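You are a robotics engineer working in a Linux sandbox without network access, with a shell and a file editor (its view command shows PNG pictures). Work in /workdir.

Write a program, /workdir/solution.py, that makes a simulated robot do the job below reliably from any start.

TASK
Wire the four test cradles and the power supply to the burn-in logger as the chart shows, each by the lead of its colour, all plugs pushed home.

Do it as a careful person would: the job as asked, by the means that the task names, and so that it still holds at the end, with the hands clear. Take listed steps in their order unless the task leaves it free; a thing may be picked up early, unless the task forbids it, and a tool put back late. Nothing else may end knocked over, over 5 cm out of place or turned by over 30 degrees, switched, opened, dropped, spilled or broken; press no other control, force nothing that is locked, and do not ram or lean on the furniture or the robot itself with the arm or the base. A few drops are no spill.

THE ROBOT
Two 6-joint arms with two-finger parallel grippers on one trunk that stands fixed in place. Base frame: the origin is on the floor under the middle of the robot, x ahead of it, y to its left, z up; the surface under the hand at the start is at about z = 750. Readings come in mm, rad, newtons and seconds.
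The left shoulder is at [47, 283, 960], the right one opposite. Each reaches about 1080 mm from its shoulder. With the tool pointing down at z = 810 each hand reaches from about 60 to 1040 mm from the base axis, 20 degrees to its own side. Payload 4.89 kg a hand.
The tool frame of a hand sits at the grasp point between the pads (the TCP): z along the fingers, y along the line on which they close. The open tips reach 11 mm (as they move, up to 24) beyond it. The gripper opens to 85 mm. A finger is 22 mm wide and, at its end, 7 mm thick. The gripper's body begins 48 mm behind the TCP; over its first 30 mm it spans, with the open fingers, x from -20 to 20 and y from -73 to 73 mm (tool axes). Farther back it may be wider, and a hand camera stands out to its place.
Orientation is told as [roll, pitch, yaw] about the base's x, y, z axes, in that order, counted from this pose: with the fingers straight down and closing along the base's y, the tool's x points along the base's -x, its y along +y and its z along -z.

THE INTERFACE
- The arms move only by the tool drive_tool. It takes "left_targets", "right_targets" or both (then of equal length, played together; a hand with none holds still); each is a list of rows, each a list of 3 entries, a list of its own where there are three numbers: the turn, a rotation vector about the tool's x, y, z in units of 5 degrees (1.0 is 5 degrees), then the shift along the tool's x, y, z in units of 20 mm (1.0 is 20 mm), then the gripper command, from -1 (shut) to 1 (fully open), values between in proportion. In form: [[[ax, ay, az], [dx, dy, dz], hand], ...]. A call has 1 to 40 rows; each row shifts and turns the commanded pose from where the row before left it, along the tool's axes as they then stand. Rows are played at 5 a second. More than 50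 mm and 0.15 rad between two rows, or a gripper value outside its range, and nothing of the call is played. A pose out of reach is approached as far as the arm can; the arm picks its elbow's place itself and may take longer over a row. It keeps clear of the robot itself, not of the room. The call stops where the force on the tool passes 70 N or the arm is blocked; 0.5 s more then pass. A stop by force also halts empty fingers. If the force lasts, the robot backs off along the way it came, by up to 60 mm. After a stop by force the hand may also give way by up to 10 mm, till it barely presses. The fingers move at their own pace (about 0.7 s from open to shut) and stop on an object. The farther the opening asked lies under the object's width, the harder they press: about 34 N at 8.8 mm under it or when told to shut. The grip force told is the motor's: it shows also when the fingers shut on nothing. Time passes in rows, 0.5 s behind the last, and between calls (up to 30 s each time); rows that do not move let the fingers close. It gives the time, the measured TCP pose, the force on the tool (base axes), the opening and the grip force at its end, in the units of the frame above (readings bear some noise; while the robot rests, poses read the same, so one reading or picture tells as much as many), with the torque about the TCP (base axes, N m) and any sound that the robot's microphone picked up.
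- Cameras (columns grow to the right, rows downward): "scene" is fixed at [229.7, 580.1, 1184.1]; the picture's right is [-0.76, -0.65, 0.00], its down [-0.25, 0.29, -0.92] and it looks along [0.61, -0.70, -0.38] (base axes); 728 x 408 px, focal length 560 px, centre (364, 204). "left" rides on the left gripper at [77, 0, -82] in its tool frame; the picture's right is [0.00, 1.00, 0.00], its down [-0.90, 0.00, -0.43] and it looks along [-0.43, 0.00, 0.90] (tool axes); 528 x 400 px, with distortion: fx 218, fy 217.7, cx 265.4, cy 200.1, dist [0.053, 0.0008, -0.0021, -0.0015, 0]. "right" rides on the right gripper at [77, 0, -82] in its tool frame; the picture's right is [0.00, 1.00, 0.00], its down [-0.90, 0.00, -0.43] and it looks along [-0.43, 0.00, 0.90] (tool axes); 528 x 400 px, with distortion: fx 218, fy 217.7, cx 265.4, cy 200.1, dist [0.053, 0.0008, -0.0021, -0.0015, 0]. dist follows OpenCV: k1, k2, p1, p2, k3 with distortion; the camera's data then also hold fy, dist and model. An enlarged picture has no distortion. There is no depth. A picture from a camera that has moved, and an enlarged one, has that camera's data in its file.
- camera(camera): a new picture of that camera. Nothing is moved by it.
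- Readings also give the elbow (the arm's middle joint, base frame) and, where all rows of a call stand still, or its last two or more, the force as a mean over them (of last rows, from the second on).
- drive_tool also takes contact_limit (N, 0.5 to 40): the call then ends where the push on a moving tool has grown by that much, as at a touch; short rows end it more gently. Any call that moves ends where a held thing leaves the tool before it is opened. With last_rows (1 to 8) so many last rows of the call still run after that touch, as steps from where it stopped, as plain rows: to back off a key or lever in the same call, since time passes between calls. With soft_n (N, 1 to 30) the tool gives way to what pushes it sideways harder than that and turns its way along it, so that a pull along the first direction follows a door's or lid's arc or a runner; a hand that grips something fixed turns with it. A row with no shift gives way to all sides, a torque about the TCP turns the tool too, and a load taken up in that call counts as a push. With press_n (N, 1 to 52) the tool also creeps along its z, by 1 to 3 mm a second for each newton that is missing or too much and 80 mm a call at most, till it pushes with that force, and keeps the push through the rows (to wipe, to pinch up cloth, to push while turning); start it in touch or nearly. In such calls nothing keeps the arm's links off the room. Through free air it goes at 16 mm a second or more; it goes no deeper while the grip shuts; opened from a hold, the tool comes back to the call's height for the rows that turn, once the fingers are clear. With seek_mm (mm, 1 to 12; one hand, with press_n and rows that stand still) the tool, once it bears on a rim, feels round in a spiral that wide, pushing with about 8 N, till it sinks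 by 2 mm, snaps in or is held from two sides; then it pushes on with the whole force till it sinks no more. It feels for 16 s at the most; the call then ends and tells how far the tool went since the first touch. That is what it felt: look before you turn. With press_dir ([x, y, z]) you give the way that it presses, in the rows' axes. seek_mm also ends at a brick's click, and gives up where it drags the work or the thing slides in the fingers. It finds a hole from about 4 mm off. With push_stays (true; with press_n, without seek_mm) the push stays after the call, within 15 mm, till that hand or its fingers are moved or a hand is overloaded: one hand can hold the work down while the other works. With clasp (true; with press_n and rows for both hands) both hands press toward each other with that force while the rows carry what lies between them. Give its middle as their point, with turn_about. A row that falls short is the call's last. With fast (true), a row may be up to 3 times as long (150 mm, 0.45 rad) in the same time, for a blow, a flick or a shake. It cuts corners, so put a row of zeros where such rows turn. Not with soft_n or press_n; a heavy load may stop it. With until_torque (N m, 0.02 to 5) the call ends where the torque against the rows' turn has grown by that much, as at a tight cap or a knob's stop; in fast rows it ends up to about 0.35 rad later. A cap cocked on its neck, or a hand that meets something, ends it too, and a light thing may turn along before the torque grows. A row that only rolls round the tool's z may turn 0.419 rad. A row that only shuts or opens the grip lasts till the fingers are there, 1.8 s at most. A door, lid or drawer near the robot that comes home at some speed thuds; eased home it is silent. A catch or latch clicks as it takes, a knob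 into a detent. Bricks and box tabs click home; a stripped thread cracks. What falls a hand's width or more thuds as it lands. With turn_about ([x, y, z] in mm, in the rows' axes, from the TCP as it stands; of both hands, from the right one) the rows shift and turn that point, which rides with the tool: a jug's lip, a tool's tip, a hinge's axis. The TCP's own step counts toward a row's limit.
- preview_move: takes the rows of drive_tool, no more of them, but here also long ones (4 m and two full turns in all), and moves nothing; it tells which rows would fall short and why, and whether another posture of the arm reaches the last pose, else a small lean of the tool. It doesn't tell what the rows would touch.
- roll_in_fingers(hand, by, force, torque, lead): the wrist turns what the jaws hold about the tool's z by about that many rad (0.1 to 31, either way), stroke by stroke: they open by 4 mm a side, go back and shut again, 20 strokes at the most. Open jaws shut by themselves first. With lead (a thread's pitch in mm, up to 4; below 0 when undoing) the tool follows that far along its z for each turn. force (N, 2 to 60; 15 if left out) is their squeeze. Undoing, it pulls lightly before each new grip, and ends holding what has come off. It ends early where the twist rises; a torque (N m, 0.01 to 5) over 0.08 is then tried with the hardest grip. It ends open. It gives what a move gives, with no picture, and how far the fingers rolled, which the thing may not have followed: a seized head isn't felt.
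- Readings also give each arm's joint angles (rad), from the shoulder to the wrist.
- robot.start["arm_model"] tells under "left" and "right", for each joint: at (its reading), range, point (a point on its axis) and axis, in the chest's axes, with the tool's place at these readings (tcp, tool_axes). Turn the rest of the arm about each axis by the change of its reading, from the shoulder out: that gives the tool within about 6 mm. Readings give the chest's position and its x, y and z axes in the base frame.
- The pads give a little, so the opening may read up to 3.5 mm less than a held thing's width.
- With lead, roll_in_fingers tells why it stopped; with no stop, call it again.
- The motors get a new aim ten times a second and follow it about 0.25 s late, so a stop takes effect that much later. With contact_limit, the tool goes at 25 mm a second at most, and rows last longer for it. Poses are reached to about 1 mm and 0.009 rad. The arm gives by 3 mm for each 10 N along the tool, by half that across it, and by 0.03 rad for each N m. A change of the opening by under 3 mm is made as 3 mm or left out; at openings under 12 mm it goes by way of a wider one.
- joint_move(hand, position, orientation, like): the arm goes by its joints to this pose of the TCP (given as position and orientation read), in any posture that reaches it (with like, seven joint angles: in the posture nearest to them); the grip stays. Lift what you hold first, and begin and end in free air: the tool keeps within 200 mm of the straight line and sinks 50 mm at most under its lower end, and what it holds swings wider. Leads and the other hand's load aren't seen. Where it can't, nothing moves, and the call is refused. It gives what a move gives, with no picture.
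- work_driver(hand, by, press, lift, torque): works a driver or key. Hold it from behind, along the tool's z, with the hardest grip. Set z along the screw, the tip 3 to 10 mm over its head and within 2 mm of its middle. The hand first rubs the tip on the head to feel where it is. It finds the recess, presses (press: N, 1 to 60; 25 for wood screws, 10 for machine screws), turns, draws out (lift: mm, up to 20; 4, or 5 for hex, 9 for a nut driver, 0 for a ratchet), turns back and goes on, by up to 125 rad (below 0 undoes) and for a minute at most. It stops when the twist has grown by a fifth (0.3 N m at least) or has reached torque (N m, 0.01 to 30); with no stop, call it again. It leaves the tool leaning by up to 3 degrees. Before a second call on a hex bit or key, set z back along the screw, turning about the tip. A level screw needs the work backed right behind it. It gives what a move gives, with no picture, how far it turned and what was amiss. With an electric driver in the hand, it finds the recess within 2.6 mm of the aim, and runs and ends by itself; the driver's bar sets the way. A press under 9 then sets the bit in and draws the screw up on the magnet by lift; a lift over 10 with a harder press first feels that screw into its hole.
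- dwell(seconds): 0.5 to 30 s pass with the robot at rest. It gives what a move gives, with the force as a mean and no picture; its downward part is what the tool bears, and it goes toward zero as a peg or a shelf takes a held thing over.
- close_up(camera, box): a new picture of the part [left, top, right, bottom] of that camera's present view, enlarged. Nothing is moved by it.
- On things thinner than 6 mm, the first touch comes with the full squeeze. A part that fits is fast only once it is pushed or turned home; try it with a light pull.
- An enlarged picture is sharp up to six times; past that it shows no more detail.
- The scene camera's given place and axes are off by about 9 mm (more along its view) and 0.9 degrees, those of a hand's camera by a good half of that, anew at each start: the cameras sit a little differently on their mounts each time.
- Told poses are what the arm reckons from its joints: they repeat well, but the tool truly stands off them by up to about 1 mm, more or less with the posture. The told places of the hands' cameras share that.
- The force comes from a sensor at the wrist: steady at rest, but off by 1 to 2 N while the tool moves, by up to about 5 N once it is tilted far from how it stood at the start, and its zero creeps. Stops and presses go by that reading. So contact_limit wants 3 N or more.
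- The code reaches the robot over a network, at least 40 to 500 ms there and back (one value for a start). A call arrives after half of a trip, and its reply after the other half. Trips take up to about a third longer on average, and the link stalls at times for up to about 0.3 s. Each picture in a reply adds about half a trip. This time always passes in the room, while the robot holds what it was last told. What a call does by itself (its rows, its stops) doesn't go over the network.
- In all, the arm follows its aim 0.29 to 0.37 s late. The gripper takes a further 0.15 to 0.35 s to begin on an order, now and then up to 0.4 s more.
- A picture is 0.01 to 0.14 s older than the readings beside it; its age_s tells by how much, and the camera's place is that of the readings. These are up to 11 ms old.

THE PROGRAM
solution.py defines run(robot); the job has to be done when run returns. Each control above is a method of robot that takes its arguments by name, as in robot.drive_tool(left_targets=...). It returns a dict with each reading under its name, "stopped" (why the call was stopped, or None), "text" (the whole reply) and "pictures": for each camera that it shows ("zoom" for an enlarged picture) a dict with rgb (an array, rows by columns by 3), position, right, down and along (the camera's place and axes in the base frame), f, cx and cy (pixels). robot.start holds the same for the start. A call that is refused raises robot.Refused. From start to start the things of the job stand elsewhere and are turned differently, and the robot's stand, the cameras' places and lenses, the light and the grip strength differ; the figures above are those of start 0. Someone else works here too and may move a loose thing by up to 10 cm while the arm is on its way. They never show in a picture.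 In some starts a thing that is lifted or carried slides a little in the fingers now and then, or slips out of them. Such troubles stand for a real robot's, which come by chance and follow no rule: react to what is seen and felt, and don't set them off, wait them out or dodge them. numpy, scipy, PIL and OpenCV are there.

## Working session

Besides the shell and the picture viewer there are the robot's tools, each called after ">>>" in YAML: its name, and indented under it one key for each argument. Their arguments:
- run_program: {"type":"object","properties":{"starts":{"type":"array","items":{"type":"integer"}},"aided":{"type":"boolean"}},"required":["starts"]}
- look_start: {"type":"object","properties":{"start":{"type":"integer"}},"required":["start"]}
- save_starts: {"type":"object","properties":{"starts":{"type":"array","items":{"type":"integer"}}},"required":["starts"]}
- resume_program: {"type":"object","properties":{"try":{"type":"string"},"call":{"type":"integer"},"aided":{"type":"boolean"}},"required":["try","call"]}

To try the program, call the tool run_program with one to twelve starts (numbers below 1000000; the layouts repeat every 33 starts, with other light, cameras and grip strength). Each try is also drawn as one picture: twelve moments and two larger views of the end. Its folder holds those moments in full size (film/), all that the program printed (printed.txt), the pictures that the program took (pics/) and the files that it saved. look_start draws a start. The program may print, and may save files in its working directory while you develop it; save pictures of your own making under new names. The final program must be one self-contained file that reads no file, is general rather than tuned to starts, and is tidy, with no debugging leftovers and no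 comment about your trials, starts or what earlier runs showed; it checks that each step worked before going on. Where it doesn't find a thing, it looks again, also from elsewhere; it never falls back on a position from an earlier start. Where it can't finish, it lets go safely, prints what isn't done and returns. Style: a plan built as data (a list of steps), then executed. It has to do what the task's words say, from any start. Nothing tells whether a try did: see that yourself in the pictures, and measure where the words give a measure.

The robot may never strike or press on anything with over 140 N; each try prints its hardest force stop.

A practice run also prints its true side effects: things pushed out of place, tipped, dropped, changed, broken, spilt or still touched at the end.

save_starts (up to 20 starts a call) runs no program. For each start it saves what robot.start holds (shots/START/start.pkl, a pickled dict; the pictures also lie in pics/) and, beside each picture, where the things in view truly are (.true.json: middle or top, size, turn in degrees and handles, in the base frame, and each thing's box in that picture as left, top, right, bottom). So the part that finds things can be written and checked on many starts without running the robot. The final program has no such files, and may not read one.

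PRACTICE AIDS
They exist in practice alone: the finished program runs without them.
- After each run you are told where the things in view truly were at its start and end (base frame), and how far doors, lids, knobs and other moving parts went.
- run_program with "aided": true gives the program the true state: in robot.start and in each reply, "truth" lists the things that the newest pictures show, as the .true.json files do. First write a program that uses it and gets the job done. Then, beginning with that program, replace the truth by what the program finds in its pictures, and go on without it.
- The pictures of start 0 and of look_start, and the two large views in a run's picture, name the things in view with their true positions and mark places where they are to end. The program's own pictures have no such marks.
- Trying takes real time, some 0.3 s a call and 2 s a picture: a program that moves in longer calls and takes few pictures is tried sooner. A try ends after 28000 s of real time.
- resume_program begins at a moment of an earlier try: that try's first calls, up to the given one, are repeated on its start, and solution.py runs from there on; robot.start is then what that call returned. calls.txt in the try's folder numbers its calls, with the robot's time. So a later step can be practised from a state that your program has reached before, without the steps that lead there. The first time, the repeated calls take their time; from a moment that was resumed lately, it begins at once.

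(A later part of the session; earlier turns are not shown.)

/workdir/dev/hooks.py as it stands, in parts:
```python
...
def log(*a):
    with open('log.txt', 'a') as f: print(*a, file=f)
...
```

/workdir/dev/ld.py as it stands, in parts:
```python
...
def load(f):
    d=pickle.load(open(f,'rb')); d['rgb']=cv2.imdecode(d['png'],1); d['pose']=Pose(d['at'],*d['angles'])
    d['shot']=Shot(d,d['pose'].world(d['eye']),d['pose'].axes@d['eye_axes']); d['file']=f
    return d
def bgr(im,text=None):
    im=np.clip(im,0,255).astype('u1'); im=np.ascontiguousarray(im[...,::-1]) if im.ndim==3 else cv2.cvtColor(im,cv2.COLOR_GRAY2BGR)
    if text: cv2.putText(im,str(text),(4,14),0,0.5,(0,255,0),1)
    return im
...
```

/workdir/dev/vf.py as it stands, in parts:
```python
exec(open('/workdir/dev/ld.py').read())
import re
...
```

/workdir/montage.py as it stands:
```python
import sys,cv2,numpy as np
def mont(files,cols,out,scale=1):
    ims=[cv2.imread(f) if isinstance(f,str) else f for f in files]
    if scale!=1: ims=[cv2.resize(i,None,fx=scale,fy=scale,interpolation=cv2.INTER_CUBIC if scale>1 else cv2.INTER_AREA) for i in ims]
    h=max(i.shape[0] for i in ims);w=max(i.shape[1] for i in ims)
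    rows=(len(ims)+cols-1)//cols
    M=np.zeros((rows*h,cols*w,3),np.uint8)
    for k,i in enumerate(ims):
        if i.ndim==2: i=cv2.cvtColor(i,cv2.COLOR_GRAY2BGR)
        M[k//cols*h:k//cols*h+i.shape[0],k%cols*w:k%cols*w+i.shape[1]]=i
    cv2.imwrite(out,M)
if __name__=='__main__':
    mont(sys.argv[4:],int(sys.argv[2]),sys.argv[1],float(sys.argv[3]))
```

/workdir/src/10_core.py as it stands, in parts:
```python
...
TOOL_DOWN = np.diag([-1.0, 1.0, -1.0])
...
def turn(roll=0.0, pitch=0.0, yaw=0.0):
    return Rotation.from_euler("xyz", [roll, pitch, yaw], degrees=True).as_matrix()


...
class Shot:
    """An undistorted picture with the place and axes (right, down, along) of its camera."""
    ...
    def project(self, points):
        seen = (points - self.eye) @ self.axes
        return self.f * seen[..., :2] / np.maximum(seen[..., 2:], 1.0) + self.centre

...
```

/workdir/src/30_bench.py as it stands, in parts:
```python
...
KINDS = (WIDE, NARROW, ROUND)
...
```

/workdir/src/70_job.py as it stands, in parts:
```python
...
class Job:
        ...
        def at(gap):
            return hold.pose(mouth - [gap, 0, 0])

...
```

View /workdir/v/a.png

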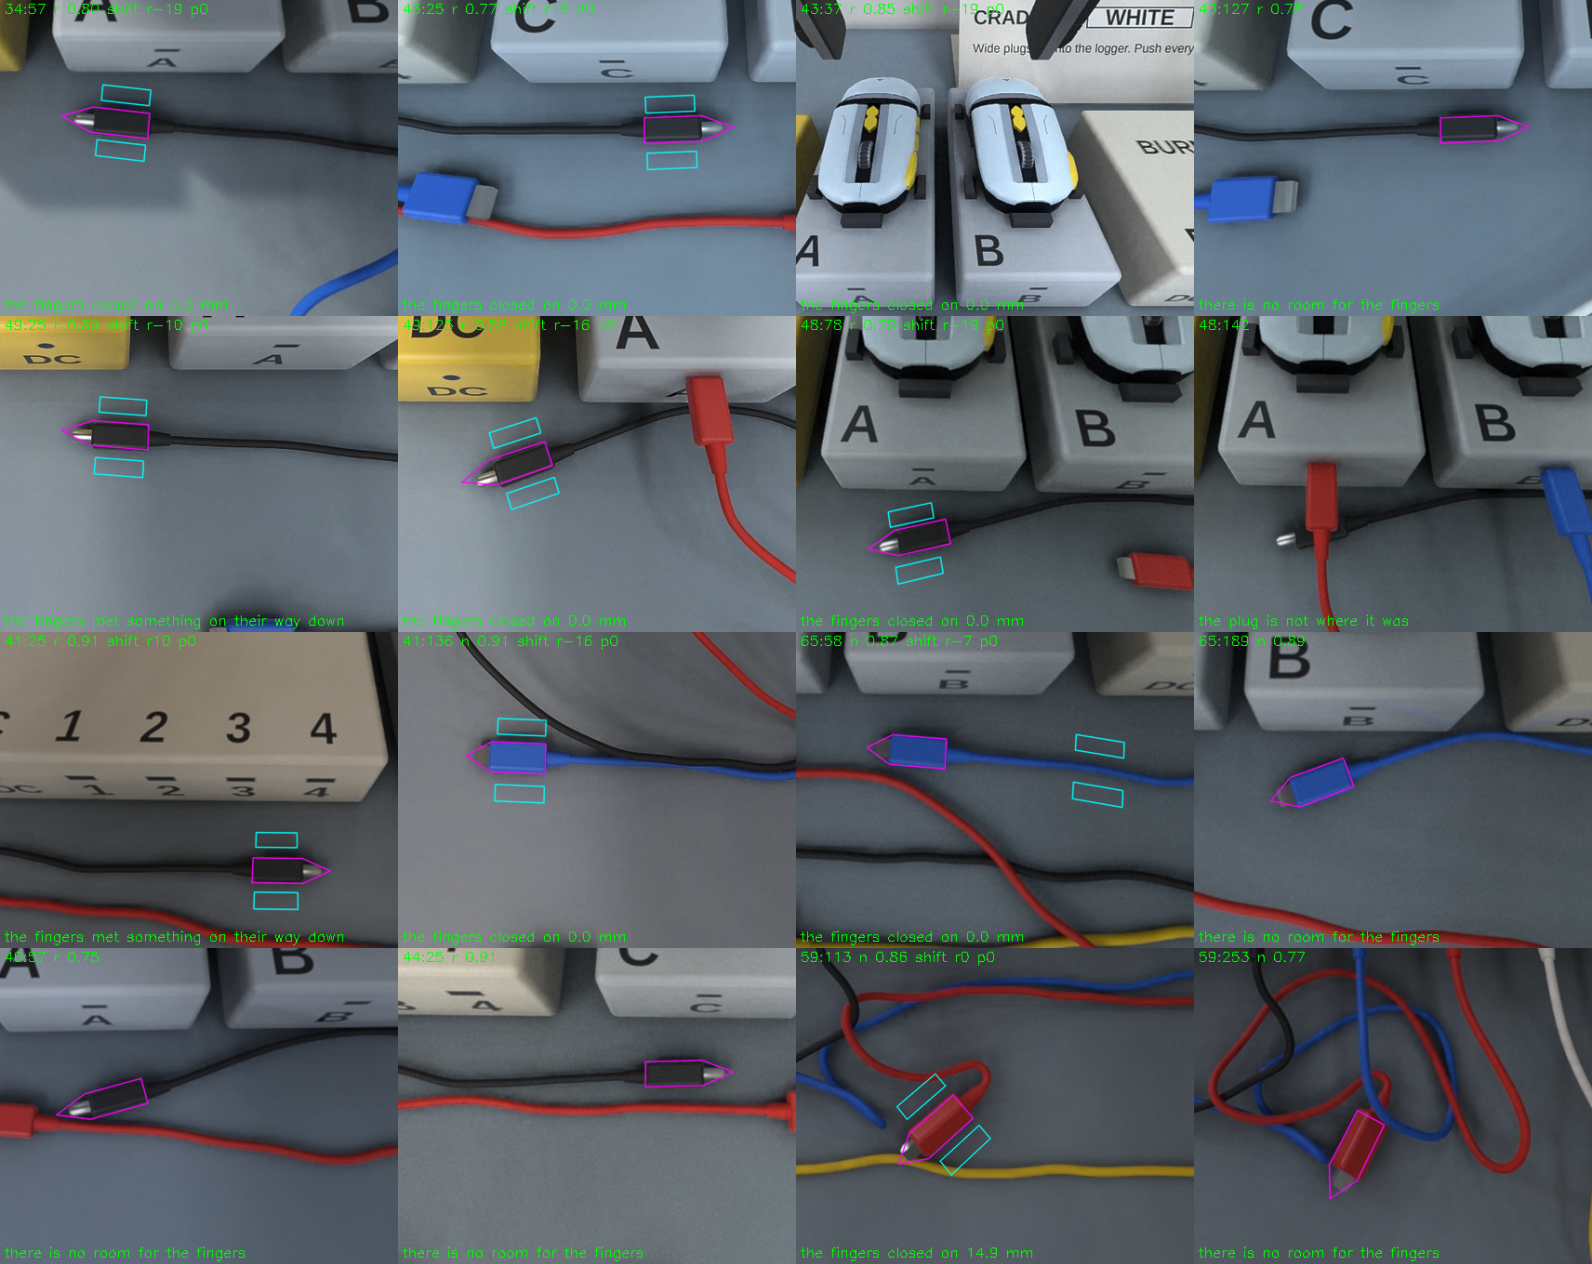

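```bash
cd /workdir; cat > blk.sh <<'E'
#!/bin/sh
# blk.sh RUN start call [width] : the log of one attempt
awk -v n="=== #$3 " 'index($0,n)==1{p=1;print;next} /^=== /{p=0} p' runs/$1_start$2/log.txt | grep -v -E "pic p|> survey" | sed -E 's/ +/ /g; s/\[ /[/g; s/contact_limit/cl/; s/the tool //g' | cut -c1-${4:-170}
E
chmod +x blk.sh; ./blk.sh 013 43 37 | head -6; ./blk.sh 013 49 25 | sed -n 4,12p;  ./blk.sh 013 41 25 | sed -n 4,12p; ./blk.sh 013 36 25 260| head -5; ./blk.sh 013 43 92 260 | head -5; tail -25 runs/013_start42/log.txt | grep -E "^(=|>|  #)" | cut -c1-200
```

```text
=== #37 t=52 real=60 step black round y=210
> grip (0.3s) left shift w11 open17.5 [872.1 65. 778.1] [-19. 0. 90.] cost 13.8
 #38 55.7 l 5 [962.4, 64.3, 925.7] [0. -23.7 0.1] F [-1.0, 0.6, -0.7] gap 85.3 0.2 
> close r-black(880,79,90|0.85)
> grip (0.3s) left shift w11 open17.5 [872.1 64.9 778.1] [-19. 0. 91.] cost 13.8
> spot (0.1s) [839. 45. 778.] [-19. 0. 51.]
> close r-black(874,242,86|0.89)
> grip (0.2s) left shift w11 open20.0 [868.5 228.8 776.9] [-10. 0. 86.] cost 11.0
> spot (0.1s) [836. 173. 777.] [-10. 0. 86.]
 #28 38.4 l 14 [868.3, 228.3, 832.3] [-9.9 0.1 86. ] F [0.4, 0.1, 0.5] gap 20.0 0.0 
 #29 41.2 l 2 [868.3, 228.1, 783.5] [-10. 0.1 85.9] F [0.2, 0.4, -0.1] gap 20.0 0.0 {'cl': 5} 
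 #30 42.9 l 4 [868.1, 228.4, 780.2] [-10. 0.1 86. ] F [-0.7, 0.8, 0.1] gap 20.0 0.0 {'cl': 5} stopped in row 4 (left hand): the force on changed by as much as w 
!!! do: the fingers met something on their way down
 #31 44.7 l 2 [866.5, 228.3, 780.2] [-10.3 0.1 86.1] F [-5.6, 1.0, 1.1] gap 25.3 0.1 
 #32 46.5 l 1 [868.1, 228.4, 804.8] [-10. 0.2 86. ] F [-0.1, 0.2, -0.2] gap 26.0 0.1 {'cl': 8} 
 #27 34.4 r 5 [933.7, -181.1, 913.4] [0. -12. 0.1] F [-0.4, -1.1, -0.1] gap 85.2 0.0 
> close r-black(871,-198,-90|0.91)
> grip (0.2s) right shift w11 open20.0 [867.4 -184.2 776.9] [10. 0. -90.] cost 11.0
> spot (0.1s) [812. -94. 777.] [10. 0. -90.]
 #29 36.2 l 2 [600.2, 346.1, 1029.8] [0. 0.1 0.2] F [1.0, 0.2, 0.6] gap 85.2 0.0 
 #30 40.0 r 15 [867.4, -183.9, 832.0] [10. -0.2 -90.8] F [-0.4, -0.7, -0.1] gap 20.4 0.1 
 #31 42.7 r 2 [867.4, -184.0, 782.6] [10. -0.2 -90.7] F [-0.8, -0.5, 0.6] gap 20.4 0.0 {'cl': 5} 
 #32 44.3 r 4 [867.1, -183.6, 780.6] [10.5 -0.1 -90.7] F [-0.9, -0.9, 0.0] gap 20.0 0.0 {'cl': 5} stopped in row 4 (right hand): the force on changed by as much as 
!!! do: the fingers met something on their way down
=== #25 t=29 real=33 step black round y=4
> grip (0.2s) left FIRM w11 open20.0 [804.4 -177.9 776.7] [0. -22. -86.] cost 0.9
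 #26 33.6 r 10 [620.4, -574.2, 1032.8] [0.1 -0.1 0.3] F [-0.4, 0.0, 0.2] gap 85.2 0.1 stopped in row 10 (right hand): the arm was blocked (forearm on something o ['the right forearm leant on something, up to 48 N', 'stops so far: 1']
 #27 36.4 l 10 [881.0, -162.0, 956.9] [-0.2 -33.4 -0.1] F [0.5, -1.0, 0.0] gap 85.2 0.1 ['left hand out of reach, approached as far as the arm can: row 10 (row 10: joint 3 at its end (1 is at the shoulder); short by 32.0 mm and 0.052 rad)', 'the right forearm 
!!! do: the left arm was held up on its way
=== #92 t=171 real=205 step red narrow y=110
> grip (0.2s) left FIRM w13 open19.5 [845.7 -18.2 774.3] [0. 0. 99.] cost 2.9
 #93 174.6 r 6 [598.5, -458.4, 1030.3] [-0.2 -0.1 0.1] F [0.2, 0.5, 0.5] gap 85.3 0.0 
 #94 176.3 l 5 [937.1, -17.9, 947.5] [0.1 -36. -0.1] F [-0.9, 1.9, -0.8] gap 85.3 0.1 
> close n-red(844,-4,98|0.85)
```

```bash
cd /workdir; python dev/vf.py 013 4 36:81 36:112 36:146 36:170 36:274 40:187 48:184 48:210 41:148 41:286 52:110 52:137 43:50 43:257 49:260 59:74
```

```text
(no output)
```

View /workdir/v/a.png

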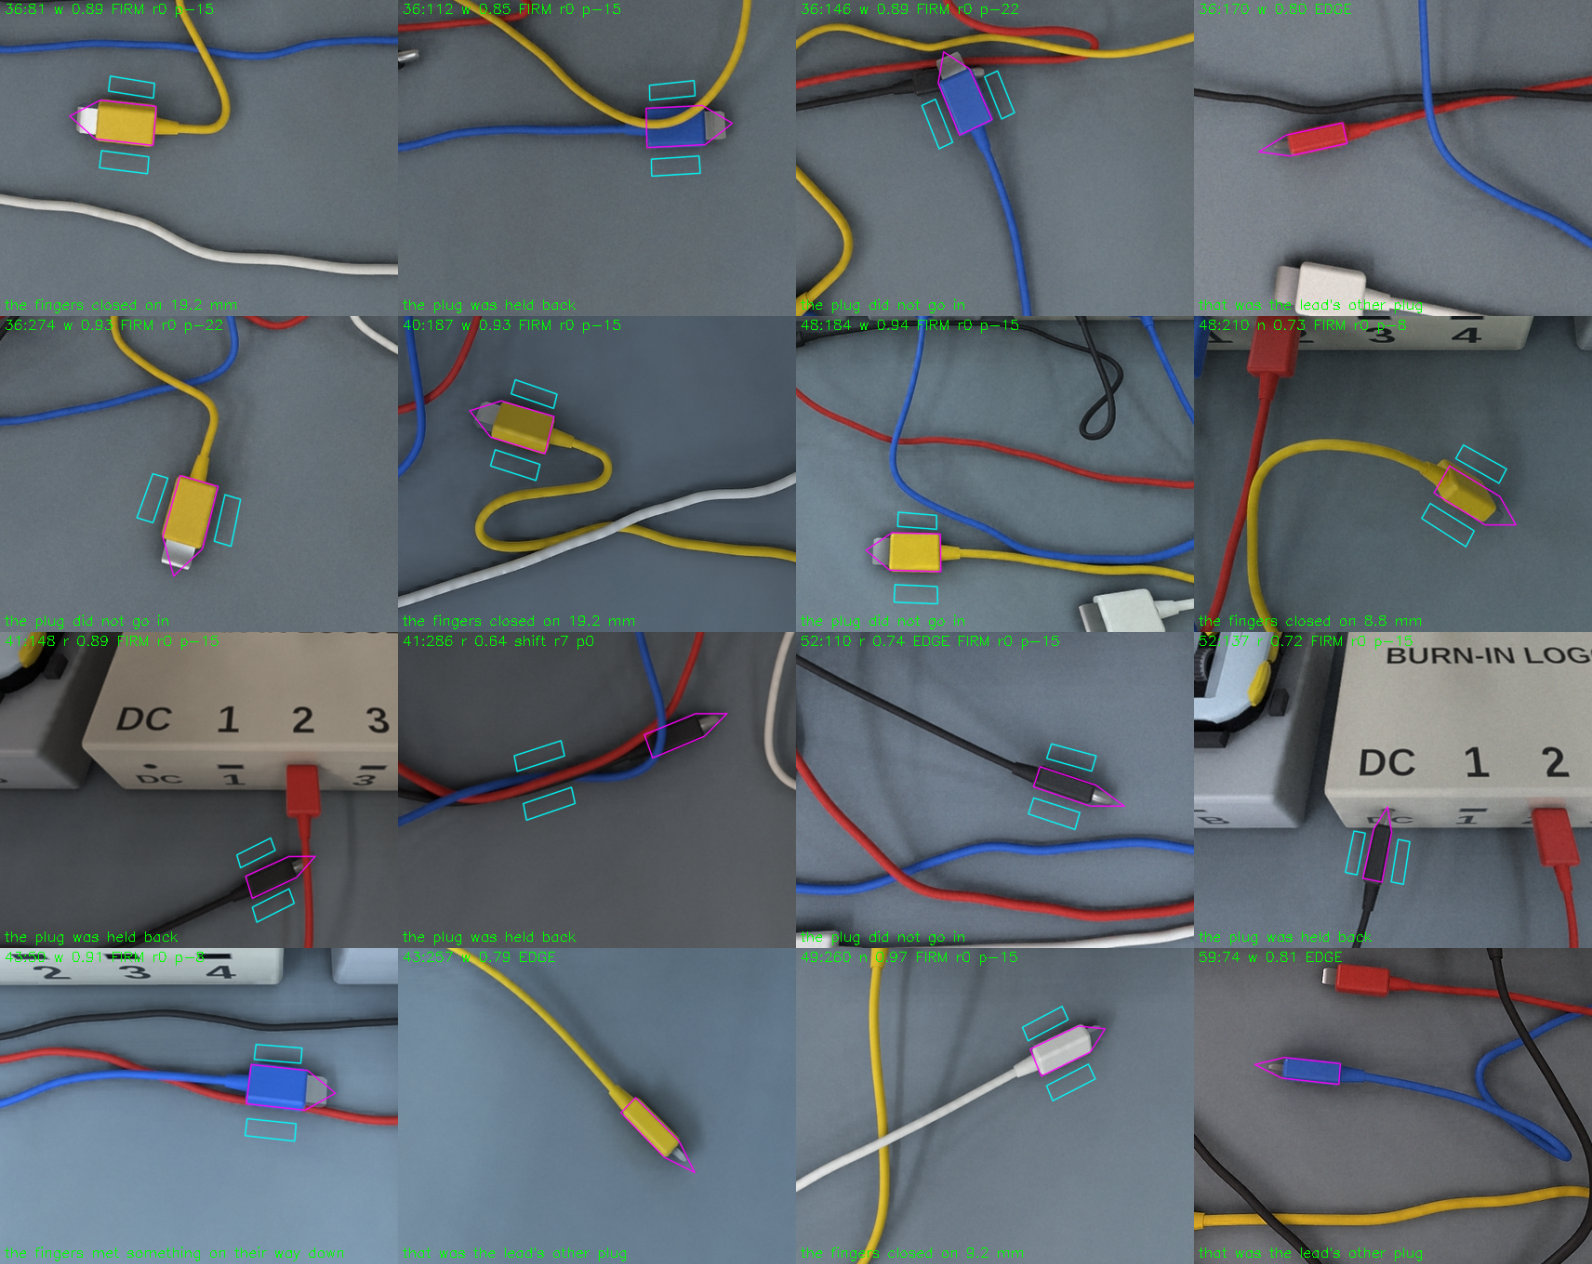

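```bash
cd /workdir; cat > dev/l1.py <<'E'
import re,glob,math,numpy as np
for run in sorted(glob.glob('runs/013_*')):
    L=open(run+'/log.txt').read(); face=855 if '[854' in L[:6000] or '[855' in L[:6000] else 905
    for blk in L.split('\n=== ')[1:]:
        g=re.findall(r'> grip \S+ (\w+) (\w+) w(\d+) open(\S+) \[(.*?)\] \[(.*?)\]',blk)
        if len(g)<2 or 'NOROOM' in blk: continue
        g=g[-1]; at=np.array(g[4].split(),float); an=np.array(g[5].split(),float); r=abs(an[0])
        m=re.findall(r" [lr] \d+ \[(.*?)\] .* F \[(.*?)\] gap .*contact_limit': 5}(.{0,9})",blk)
        if r<5 or not m: continue
        z=float(m[-1][0].split(',')[2]); res=re.search(r'!!! do: (.*)',blk); w=float(g[2]); o=float(g[3])
        far=face-(at[0]+24.2*math.sin(math.radians(r))+o/2)
        print(run[-2:],blk.split()[0],'w%d r%d far %.1f short %.1f edge %.1f'%(w,r,far,z-at[2],(o/2+7+w/2)*math.sin(math.radians(r))),m[-1][1],m[-1][2].strip()[:4],res[1][-20:] if res else 'ok')
E
python dev/l1.py; for a in "41 148" "52 137" "36 112" "41 286"; do ./blk.sh 013 $a 150 | grep -B1 "stopped.*" | grep -B1 "'cl': 6"; done; ./blk.sh 013 43 92 330| sed -n 8,9p; grep -B3 -A1 "^Traceback" runs/013_start42/log.txt | cut -c1-200
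```

```text
34 #25 w13 r10 far 26.5 short -0.6 edge 4.3 0.5, 0.0, 0.9  ok
34 #57 w11 r19 far 15.7 short -0.6 edge 6.9 0.8, 0.2, 2.9  ers closed on 0.0 mm
34 #106 w9 r19 far 17.2 short -0.6 edge 6.7 0.8, 0.0, 0.9  ok
34 #158 w13 r13 far 122.7 short -0.5 edge 5.2 2.7, -0.7, 2.9  ok
34 #298 w9 r6 far 98.1 short -0.3 edge 2.1 -0.2, 0.7, 0.8 stop ok
34 #312 w9 r6 far 71.2 short -0.3 edge 2.1 -0.3, -0.5, 2.4  ok
36 #65 w4 r7 far 29.0 short -0.2 edge 1.9 -0.5, -0.5, 0.3 stop ok
40 #25 w11 r19 far 14.0 short -0.6 edge 6.9 -0.3, -2.4, 2.9  ok
40 #81 w13 r13 far 29.7 short -0.1 edge 5.5 -0.6, 0.9, 0.3  ok
41 #25 w11 r10 far 23.4 short 3.7 edge 3.9 -0.9, -0.9, 0.0 stop ng on their way down
41 #38 w11 r16 far 16.2 short -0.2 edge 6.2 0.2, -0.2, -0.1  ok
41 #70 w13 r6 far 37.5 short -0.3 edge 2.6 0.5, -0.5, 1.8  ok
41 #136 w13 r16 far 98.5 short -0.5 edge 6.8 0.9, -0.5, -0.1  ers closed on 0.0 mm
41 #286 w4 r7 far 120.0 short 1.0 edge 1.9 -1.4, -0.9, 3.5  e plug was held back
41 #316 w4 r7 far 126.6 short 1.0 edge 1.9 -1.2, 0.0, 4.1  e plug was held back
42 #25 w17 r10 far 34.9 short -0.6 edge 4.9 -0.3, 1.3, 0.3 stop ok
43 #25 w11 r19 far 14.0 short -0.5 edge 6.9 -0.2, -0.1, 0.2  ers closed on 0.0 mm
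43 #37 w11 r19 far 16.3 short -0.6 edge 6.9 -0.2, 0.6, -0.7  ers closed on 0.0 mm
43 #79 w11 r19 far 14.3 short -0.7 edge 6.9 -0.6, 0.5, -0.6  ers closed on 0.0 mm
43 #184 w11 r19 far 13.6 short -0.9 edge 6.9 -0.5, 1.2, 1.1  ers closed on 0.0 mm
43 #267 w11 r19 far 12.6 short -0.8 edge 6.9 -0.7, 0.7, 0.5  ers closed on 0.0 mm
44 #30 w17 r13 far 28.7 short -0.9 edge 6.4 -0.4, 0.7, 1.1  ok
44 #62 w11 r10 far 35.5 short -0.2 edge 3.9 -1.2, 0.5, 2.5  ok
48 #25 w11 r16 far 21.0 short -0.4 edge 5.9 -1.3, 0.8, 2.8  ok
48 #78 w11 r19 far 15.8 short 0.4 edge 6.9 -2.8, -1.5, 3.5  ers closed on 0.0 mm
48 #90 w13 r16 far 23.7 short 0.3 edge 6.8 -1.5, -0.4, 1.1 stop ok
48 #313 w9 r6 far 66.6 short 0.2 edge 2.1 -1.2, 0.5, 2.5  ok
48 #328 w9 r6 far 48.2 short -0.3 edge 2.1 -0.6, 1.0, 3.0  ok
48 #358 w9 r10 far 51.2 short 0.0 edge 3.6 -1.4, 1.5, 3.0  ok
48 #373 w9 r10 far 58.5 short -0.3 edge 3.6 -0.3, 0.7, 2.9  ok
48 #403 w9 r13 far 56.8 short -0.4 edge 4.6 0.5, 1.4, 2.1  ok
48 #418 w9 r13 far 52.9 short -0.2 edge 4.6 -1.3, 2.1, 2.1  ok
48 #448 w9 r5 far 46.8 short -0.1 edge 1.8 -0.9, 1.3, 0.9  ok
49 #25 w11 r10 far 22.3 short 3.3 edge 3.9 -0.7, 0.8, 0.1 stop ng on their way down
49 #125 w11 r16 far 18.7 short -0.5 edge 6.2 0.3, 0.6, 0.4  ers closed on 0.0 mm
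49 #246 w9 r6 far 81.5 short 0.0 edge 2.1 -0.7, -0.5, 0.5  ok
49 #321 w11 r16 far 16.6 short 1.1 edge 5.9 -1.4, 0.8, 4.2  ers closed on 0.0 mm
49 #333 w11 r19 far 14.7 short -1.0 edge 6.9 0.7, 1.0, 0.2  ers closed on 0.0 mm
52 #25 w11 r16 far 20.8 short -0.7 edge 5.9 -0.6, -0.6, 1.6  ok
59 #25 w11 r13 far 20.3 short -0.5 edge 5.1 0.1, -0.5, -0.1  ok
59 #59 w4 r7 far 35.2 short 0.2 edge 1.8 -0.5, 0.0, 1.3  ok
59 #97 w13 r16 far 22.6 short -0.4 edge 6.8 -0.6, -0.1, 0.2  ok
59 #144 w17 r13 far 26.5 short -0.8 edge 6.1 -0.3, -0.2, 2.3  ok
65 #25 w4 r7 far 29.4 short -0.3 edge 1.8 0.3, 0.3, 1.8  ok
65 #58 w4 r7 far 28.2 short 0.9 edge 1.9 -1.3, 0.1, -0.2 stop ers closed on 0.0 mm
65 #90 w13 r13 far 27.3 short -0.4 edge 5.5 -0.2, -0.3, 0.4  ok
 #156 293.4 r 2 [854.2, -101.4, 777.6] [0.2 -15.1 -67.5] F [-0.4, -0.7, 3.9] gap 10.8 29.9 
 #157 296.3 r 15 [853.6, -100.6, 818.5] [0. -14.8 -67.5] F [0.0, -0.2, -0.4] gap 10.8 29.7 {'cl': 6.0} stopped in row 3 (right hand): the force on cha
--
 #158 299.0 r 2 [803.7, -100.7, 817.6] [-0.1 -14.8 -67.5] F [0.3, -0.3, -0.5] gap 10.8 29.4 {'cl': 6.0} 
 #144 296.3 l 2 [830.2, 60.3, 776.0] [0.3 -15.2 -10.5] F [-1.3, -7.9, 1.3] gap 8.8 43.4 
 #145 297.4 l 8 [829.5, 59.9, 776.4] [0.4 -14.8 -10.8] F [-0.7, -2.7, 1.0] gap 8.8 43.2 {'cl': 6.0} stopped in row 1 (left hand): the force on changed
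 #119 230.4 r 2 [731.9, -216.0, 776.4] [-0.1 -15.2 -87.2] F [-0.9, 0.2, 3.2] gap 16.8 34.7 ['stops so far: 1']
 #120 239.4 r 17 [765.4, -81.6, 829.7] [0. -15.3 -20.2] F [0.6, -0.9, 0.6] gap 17.2 34.7 {'cl': 6.0} stopped in row 13 (right hand): the force on chan
--
 #121 240.6 r 1 [753.8, -82.3, 830.7] [0.2 -14.9 -20.8] F [1.3, -2.5, 0.0] gap 16.8 34.4 {'cl': 6.0} ['stops so far: 1']
 #294 595.8 r 2 [774.6, -51.5, 776.1] [6.9 -0.1 -71.4] F [-2.6, -1.6, 3.6] gap 4.4 29.9 
 #295 598.9 r 7 [776.4, -48.1, 829.3] [6.9 -0.1 -71.4] F [-0.7, -0.1, -0.4] gap 4.0 30.5 {'cl': 6.0} stopped in row 4 (right hand): the held thing lef
--
 #296 599.8 r 1 [776.5, -48.1, 828.9] [6.9 -0.1 -71.4] F [-0.9, -0.4, -0.3] gap 4.0 29.2 {'cl': 6.0} 
!!! do: the left arm was held up on its way
 #97 181.5 l 6 [808.0, 88.9, 1029.0] [-0.2 0.1 -0.2] F [-0.2, -0.3, -0.5] gap 84.8 0.0 
> grip (0.1s) left FIRM w17 open26.0 [ 795.  -104.9  776.3] [  0. -15. -60.] cost 0.0
  #41 69.0 r 10 [639.9, -431.5, 1030.6] [ 0.5 -0.1  0.2] F [0.0, 0.5, -0.3] gap 84.8 0.0  stopped in row 10 (right hand): the arm was blocked (forearm on something o ['the right forearm leant on somet
  #42 72.6 l 10 [881.9, -109.2, 954.9] [ -0.1 -35.9   0. ] F [-0.5, -0.9, -0.7] gap 85.2 0.0   ['stops so far: 1']
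Traceback (most recent call last):
  File "solution.py", line 1307, in run
```

```bash
cd /workdir; grep -h -E "leant|blocked" runs/013_*/log.txt | cut -c1-60,100-290 | head; grep -c leant runs/013_*/log.txt | tr '\n' ' '; grep -E "^  #2[0-7] " runs/013_start36/log.txt | cut -c1-90; grep -E "^  #(3[7-9]|4[0-1]) " runs/013_start42/log.txt | cut -c1-90; ./blk.sh 013 43 92 400| sed -n 7p;  python - <<'E'
import cv2
a=cv2.imread('runs/013_start42/film.png'); print(a.shape); cv2.imwrite('v/a.png',cv2.resize(a,None,fx=1400/a.shape[1],fy=1400/a.shape[1],interpolation=cv2.INTER_AREA))
E
```

```text
  #26 33.6 r 10 [620.4, -574.2, 1032.8] [ 0.1 -0.1  0.3] F [n row 10 (right hand): the arm was blocked (forearm on something o ['the right forearm leant on something, up to 48 N', 'stops so far: 1']
  #27 36.4 l 10 [881.0, -162.0, 956.9] [ -0.2 -33.4  -0.1] F hand out of reach, approached as far as the arm can: row 10 (row 10: joint 3 at its end (1 is at the shoulder); short by 32.0 mm and 0.052 rad)', 'the right forearm leant on something, up to
  #28 40.1 l 9 [756.1, 188.4, 1034.4] [ 0.2  0.  -0.3] F [-0ht forearm leant on something, up to 10 N', 'stops so far: 1']
  #28 40.1 r 9 [751.0, -242.8, 1046.1] [-0.1 -0.1 -0.3] F [-ght forearm leant on something, up to 10 N', 'stops so far: 1']
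  #41 69.0 r 10 [639.9, -431.5, 1030.6] [ 0.5 -0.1  0.2] F [n row 10 (right hand): the arm was blocked (forearm on something o ['the right forearm leant on something, up to 38 N', 'stops so far: 1']
  #255 500.2 r 4 [600.1, -512.0, 1030.3] [0.3 0.  0.1] F [0.row 4 (right hand): the arm was blocked (forearm on something ou ['the right forearm leant on something, up to 42 N', 'stops so far: 1']
  #256 504.8 l 15 [704.7, 76.3, 798.6] [ 0.3  0.1 96.5] F [-ght forearm leant on something, up to 13 N', 'stops so far: 1']
  #257 506.0 l 1 [705.3, 75.7, 784.7] [ 0.3  0.1 96.5] F [0.mit': 5}  ['the right forearm leant on something, up to 8 N', 'stops so far: 1']
  #258 507.3 l 3 [705.5, 75.7, 778.4] [-0.3 -0.1 96.5] F [-0imit': 5}  ['the right forearm leant on something, up to 9 N', 'stops so far: 1']
  #259 508.9 l 2 [705.6, 75.9, 778.4] [-0.3 -0.1 96.5] F [-0ght forearm leant on something, up to 8 N', 'stops so far: 1']
runs/013_start34/log.txt:0 runs/013_start36/log.txt:4 runs/013_start40/log.txt:0 runs/013_start41/log.txt:0 runs/013_start42/log.txt:1 runs/013_start43/log.txt:0 runs/013_start44/log.txt:0 runs/013_start48/log.txt:0 runs/013_start49/log.txt:0 runs/013_start52/log.txt:12 runs/013_start59/log.txt:0 runs/013_start65/log.txt:0   #20 22.8 l 10 [600.8, 342.0, 1030.0] [0.2 0.1 0.1] F [-0.3, -0.2, -0.3] gap 85.2 0.1   
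  #21 25.7 r 6 [780.1, -98.4, 958.7] [ -0.3 -68.    0.4] F [-1.5, 0.3, 2.3] gap 85.2 0.1  
  #23 28.7 l 10 [756.6, 186.9, 1034.2] [ 0.   0.  -0.3] F [-0.5, -0.2, 0.4] gap 85.2 0.0  
  #23 28.7 r 10 [750.4, -241.7, 1046.5] [ 0.1 -0.4  0. ] F [0.0, -0.1, 0.1] gap 85.2 0.0  
  #26 33.6 r 10 [620.4, -574.2, 1032.8] [ 0.1 -0.1  0.3] F [-0.4, 0.0, 0.2] gap 85.2 0.1  
  #27 36.4 l 10 [881.0, -162.0, 956.9] [ -0.2 -33.4  -0.1] F [0.5, -1.0, 0.0] gap 85.2 0.1
  #37 60.4 r 2 [792.8, -107.9, 873.3] [ 10.2  -0.1 -85.6] F [0.1, 0.6, -0.7] gap 23.2 0.1 
  #38 63.6 l 12 [755.8, 289.6, 1038.8] [ 0.1  0.1 -0.2] F [0.5, -0.5, 0.2] gap 85.2 0.0   
  #38 63.6 r 12 [757.9, -139.6, 1033.9] [0.1 0.2 0.2] F [0.6, 1.4, -0.7] gap 84.8 0.0   
  #41 69.0 r 10 [639.9, -431.5, 1030.6] [ 0.5 -0.1  0.2] F [0.0, 0.5, -0.3] gap 84.8 0.0  
 #96 178.7 l 16 [900.3, -15.8, 921.2] [-0.4 -22.8 36.9] F [-0.5, 0.5, -0.9] gap 20.0 0.1 ['left hand out of reach, approached as far as the arm can: row 6 (row 6: joint 3 at its end (1 is at the shoulder); short by 3.0 mm and 0.07 rad)']
(1000, 1280, 3)
```

View /workdir/v/a.png

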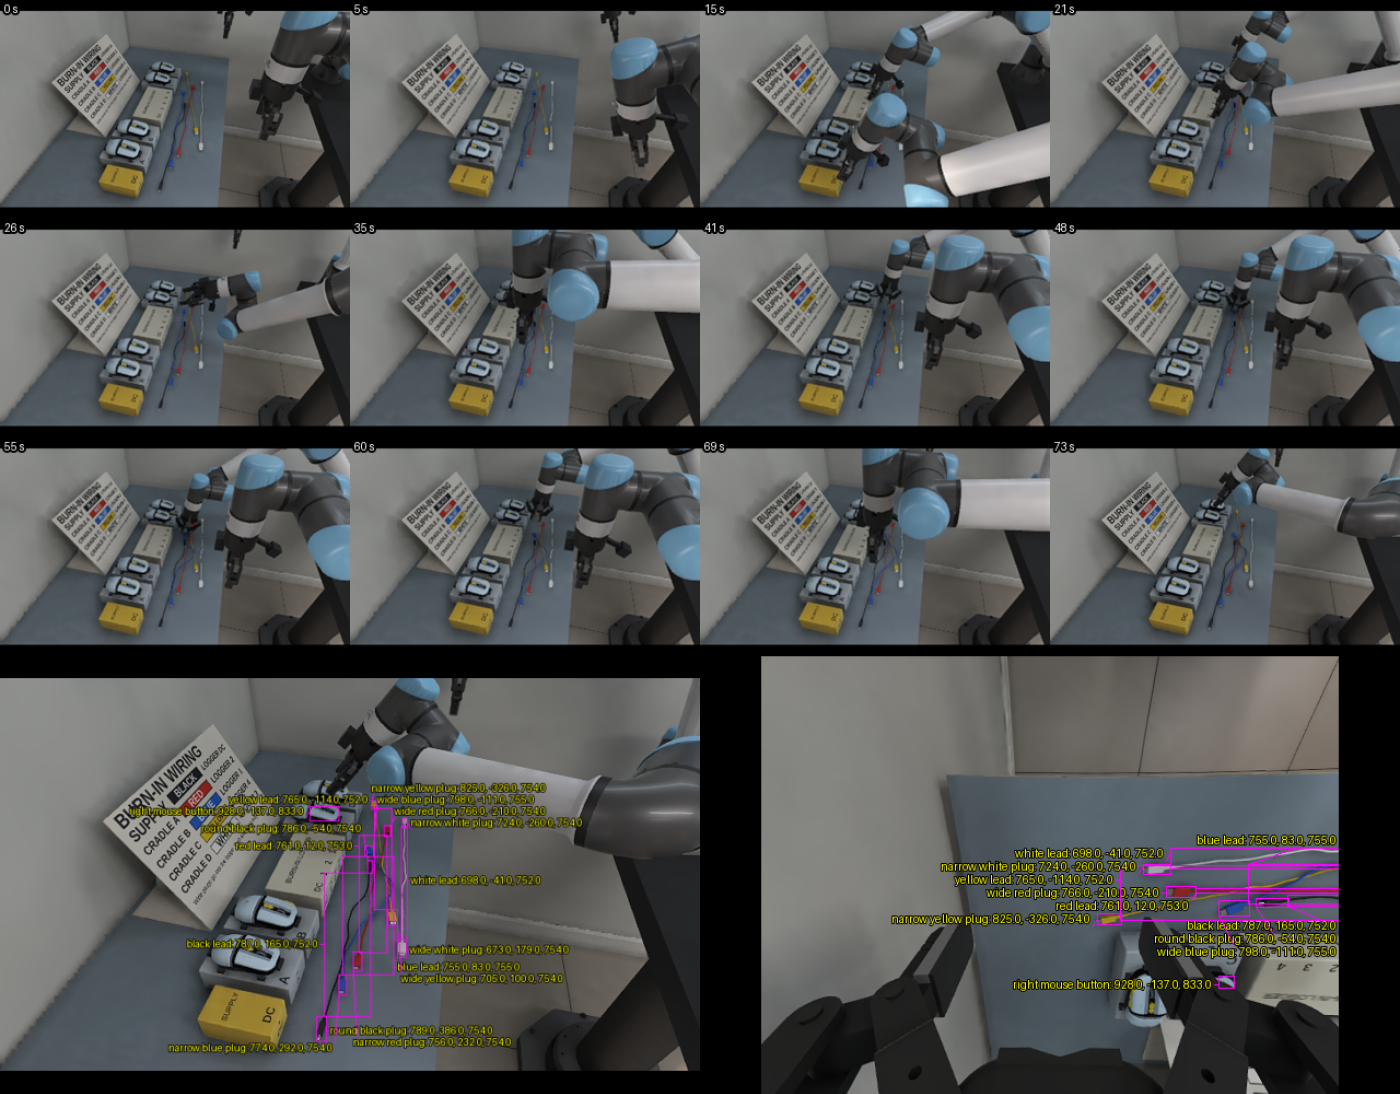

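```bash
cd /workdir; cat > dev/h1.py <<'E'
exec(open('/workdir/dev/ld.py').read())
K={k.name:k for k in KINDS}
ims=[]
for a in sys.argv[2:]:
    st,n=a.split(':'); fs=sorted(glob.glob('runs/%s_start%s/p*measure_hold*'%(sys.argv[1],st))); f=[f for f in fs if int(f.split('/p')[-1][:3])>=int(n)][0]
    d=load(f); im=bgr(d['rgb']); sh=Shot(d,d['eye'],d['eye_axes']); k=K[d['kind']]; front,pitch=d['hold']
    R=turn(pitch=pitch)@TOOL_DOWN; w=k.width if d['gap']>10 else 9; h=9+k.width-w
    P=[[x,y,z] for x in (0,-k.length) for y in (-w/2,w/2) for z in (-h/2,h/2)]+[[k.shell,y,z] for y in (-k.shell_width/2,k.shell_width/2) for z in (-k.shell_height/2,k.shell_height/2)]
    for p in sh.project(front+np.array(P)@R): cv2.circle(im,tuple(np.round(p).astype(int)),2,(255,0,255),-1)
    im=np.ascontiguousarray(im[::-1,::-1][:,100:428]); cv2.putText(im,a+' %.0f'%pitch,(4,14),0,0.5,(0,255,0),1); ims.append(im)
mont(ims,5,'v/a.png',0.97)
E
python dev/h1.py 013 36:146 36:274 48:184 52:110 52:60 34:30 34:70 34:90 49:270 43:110
```

```text
(no output)
```

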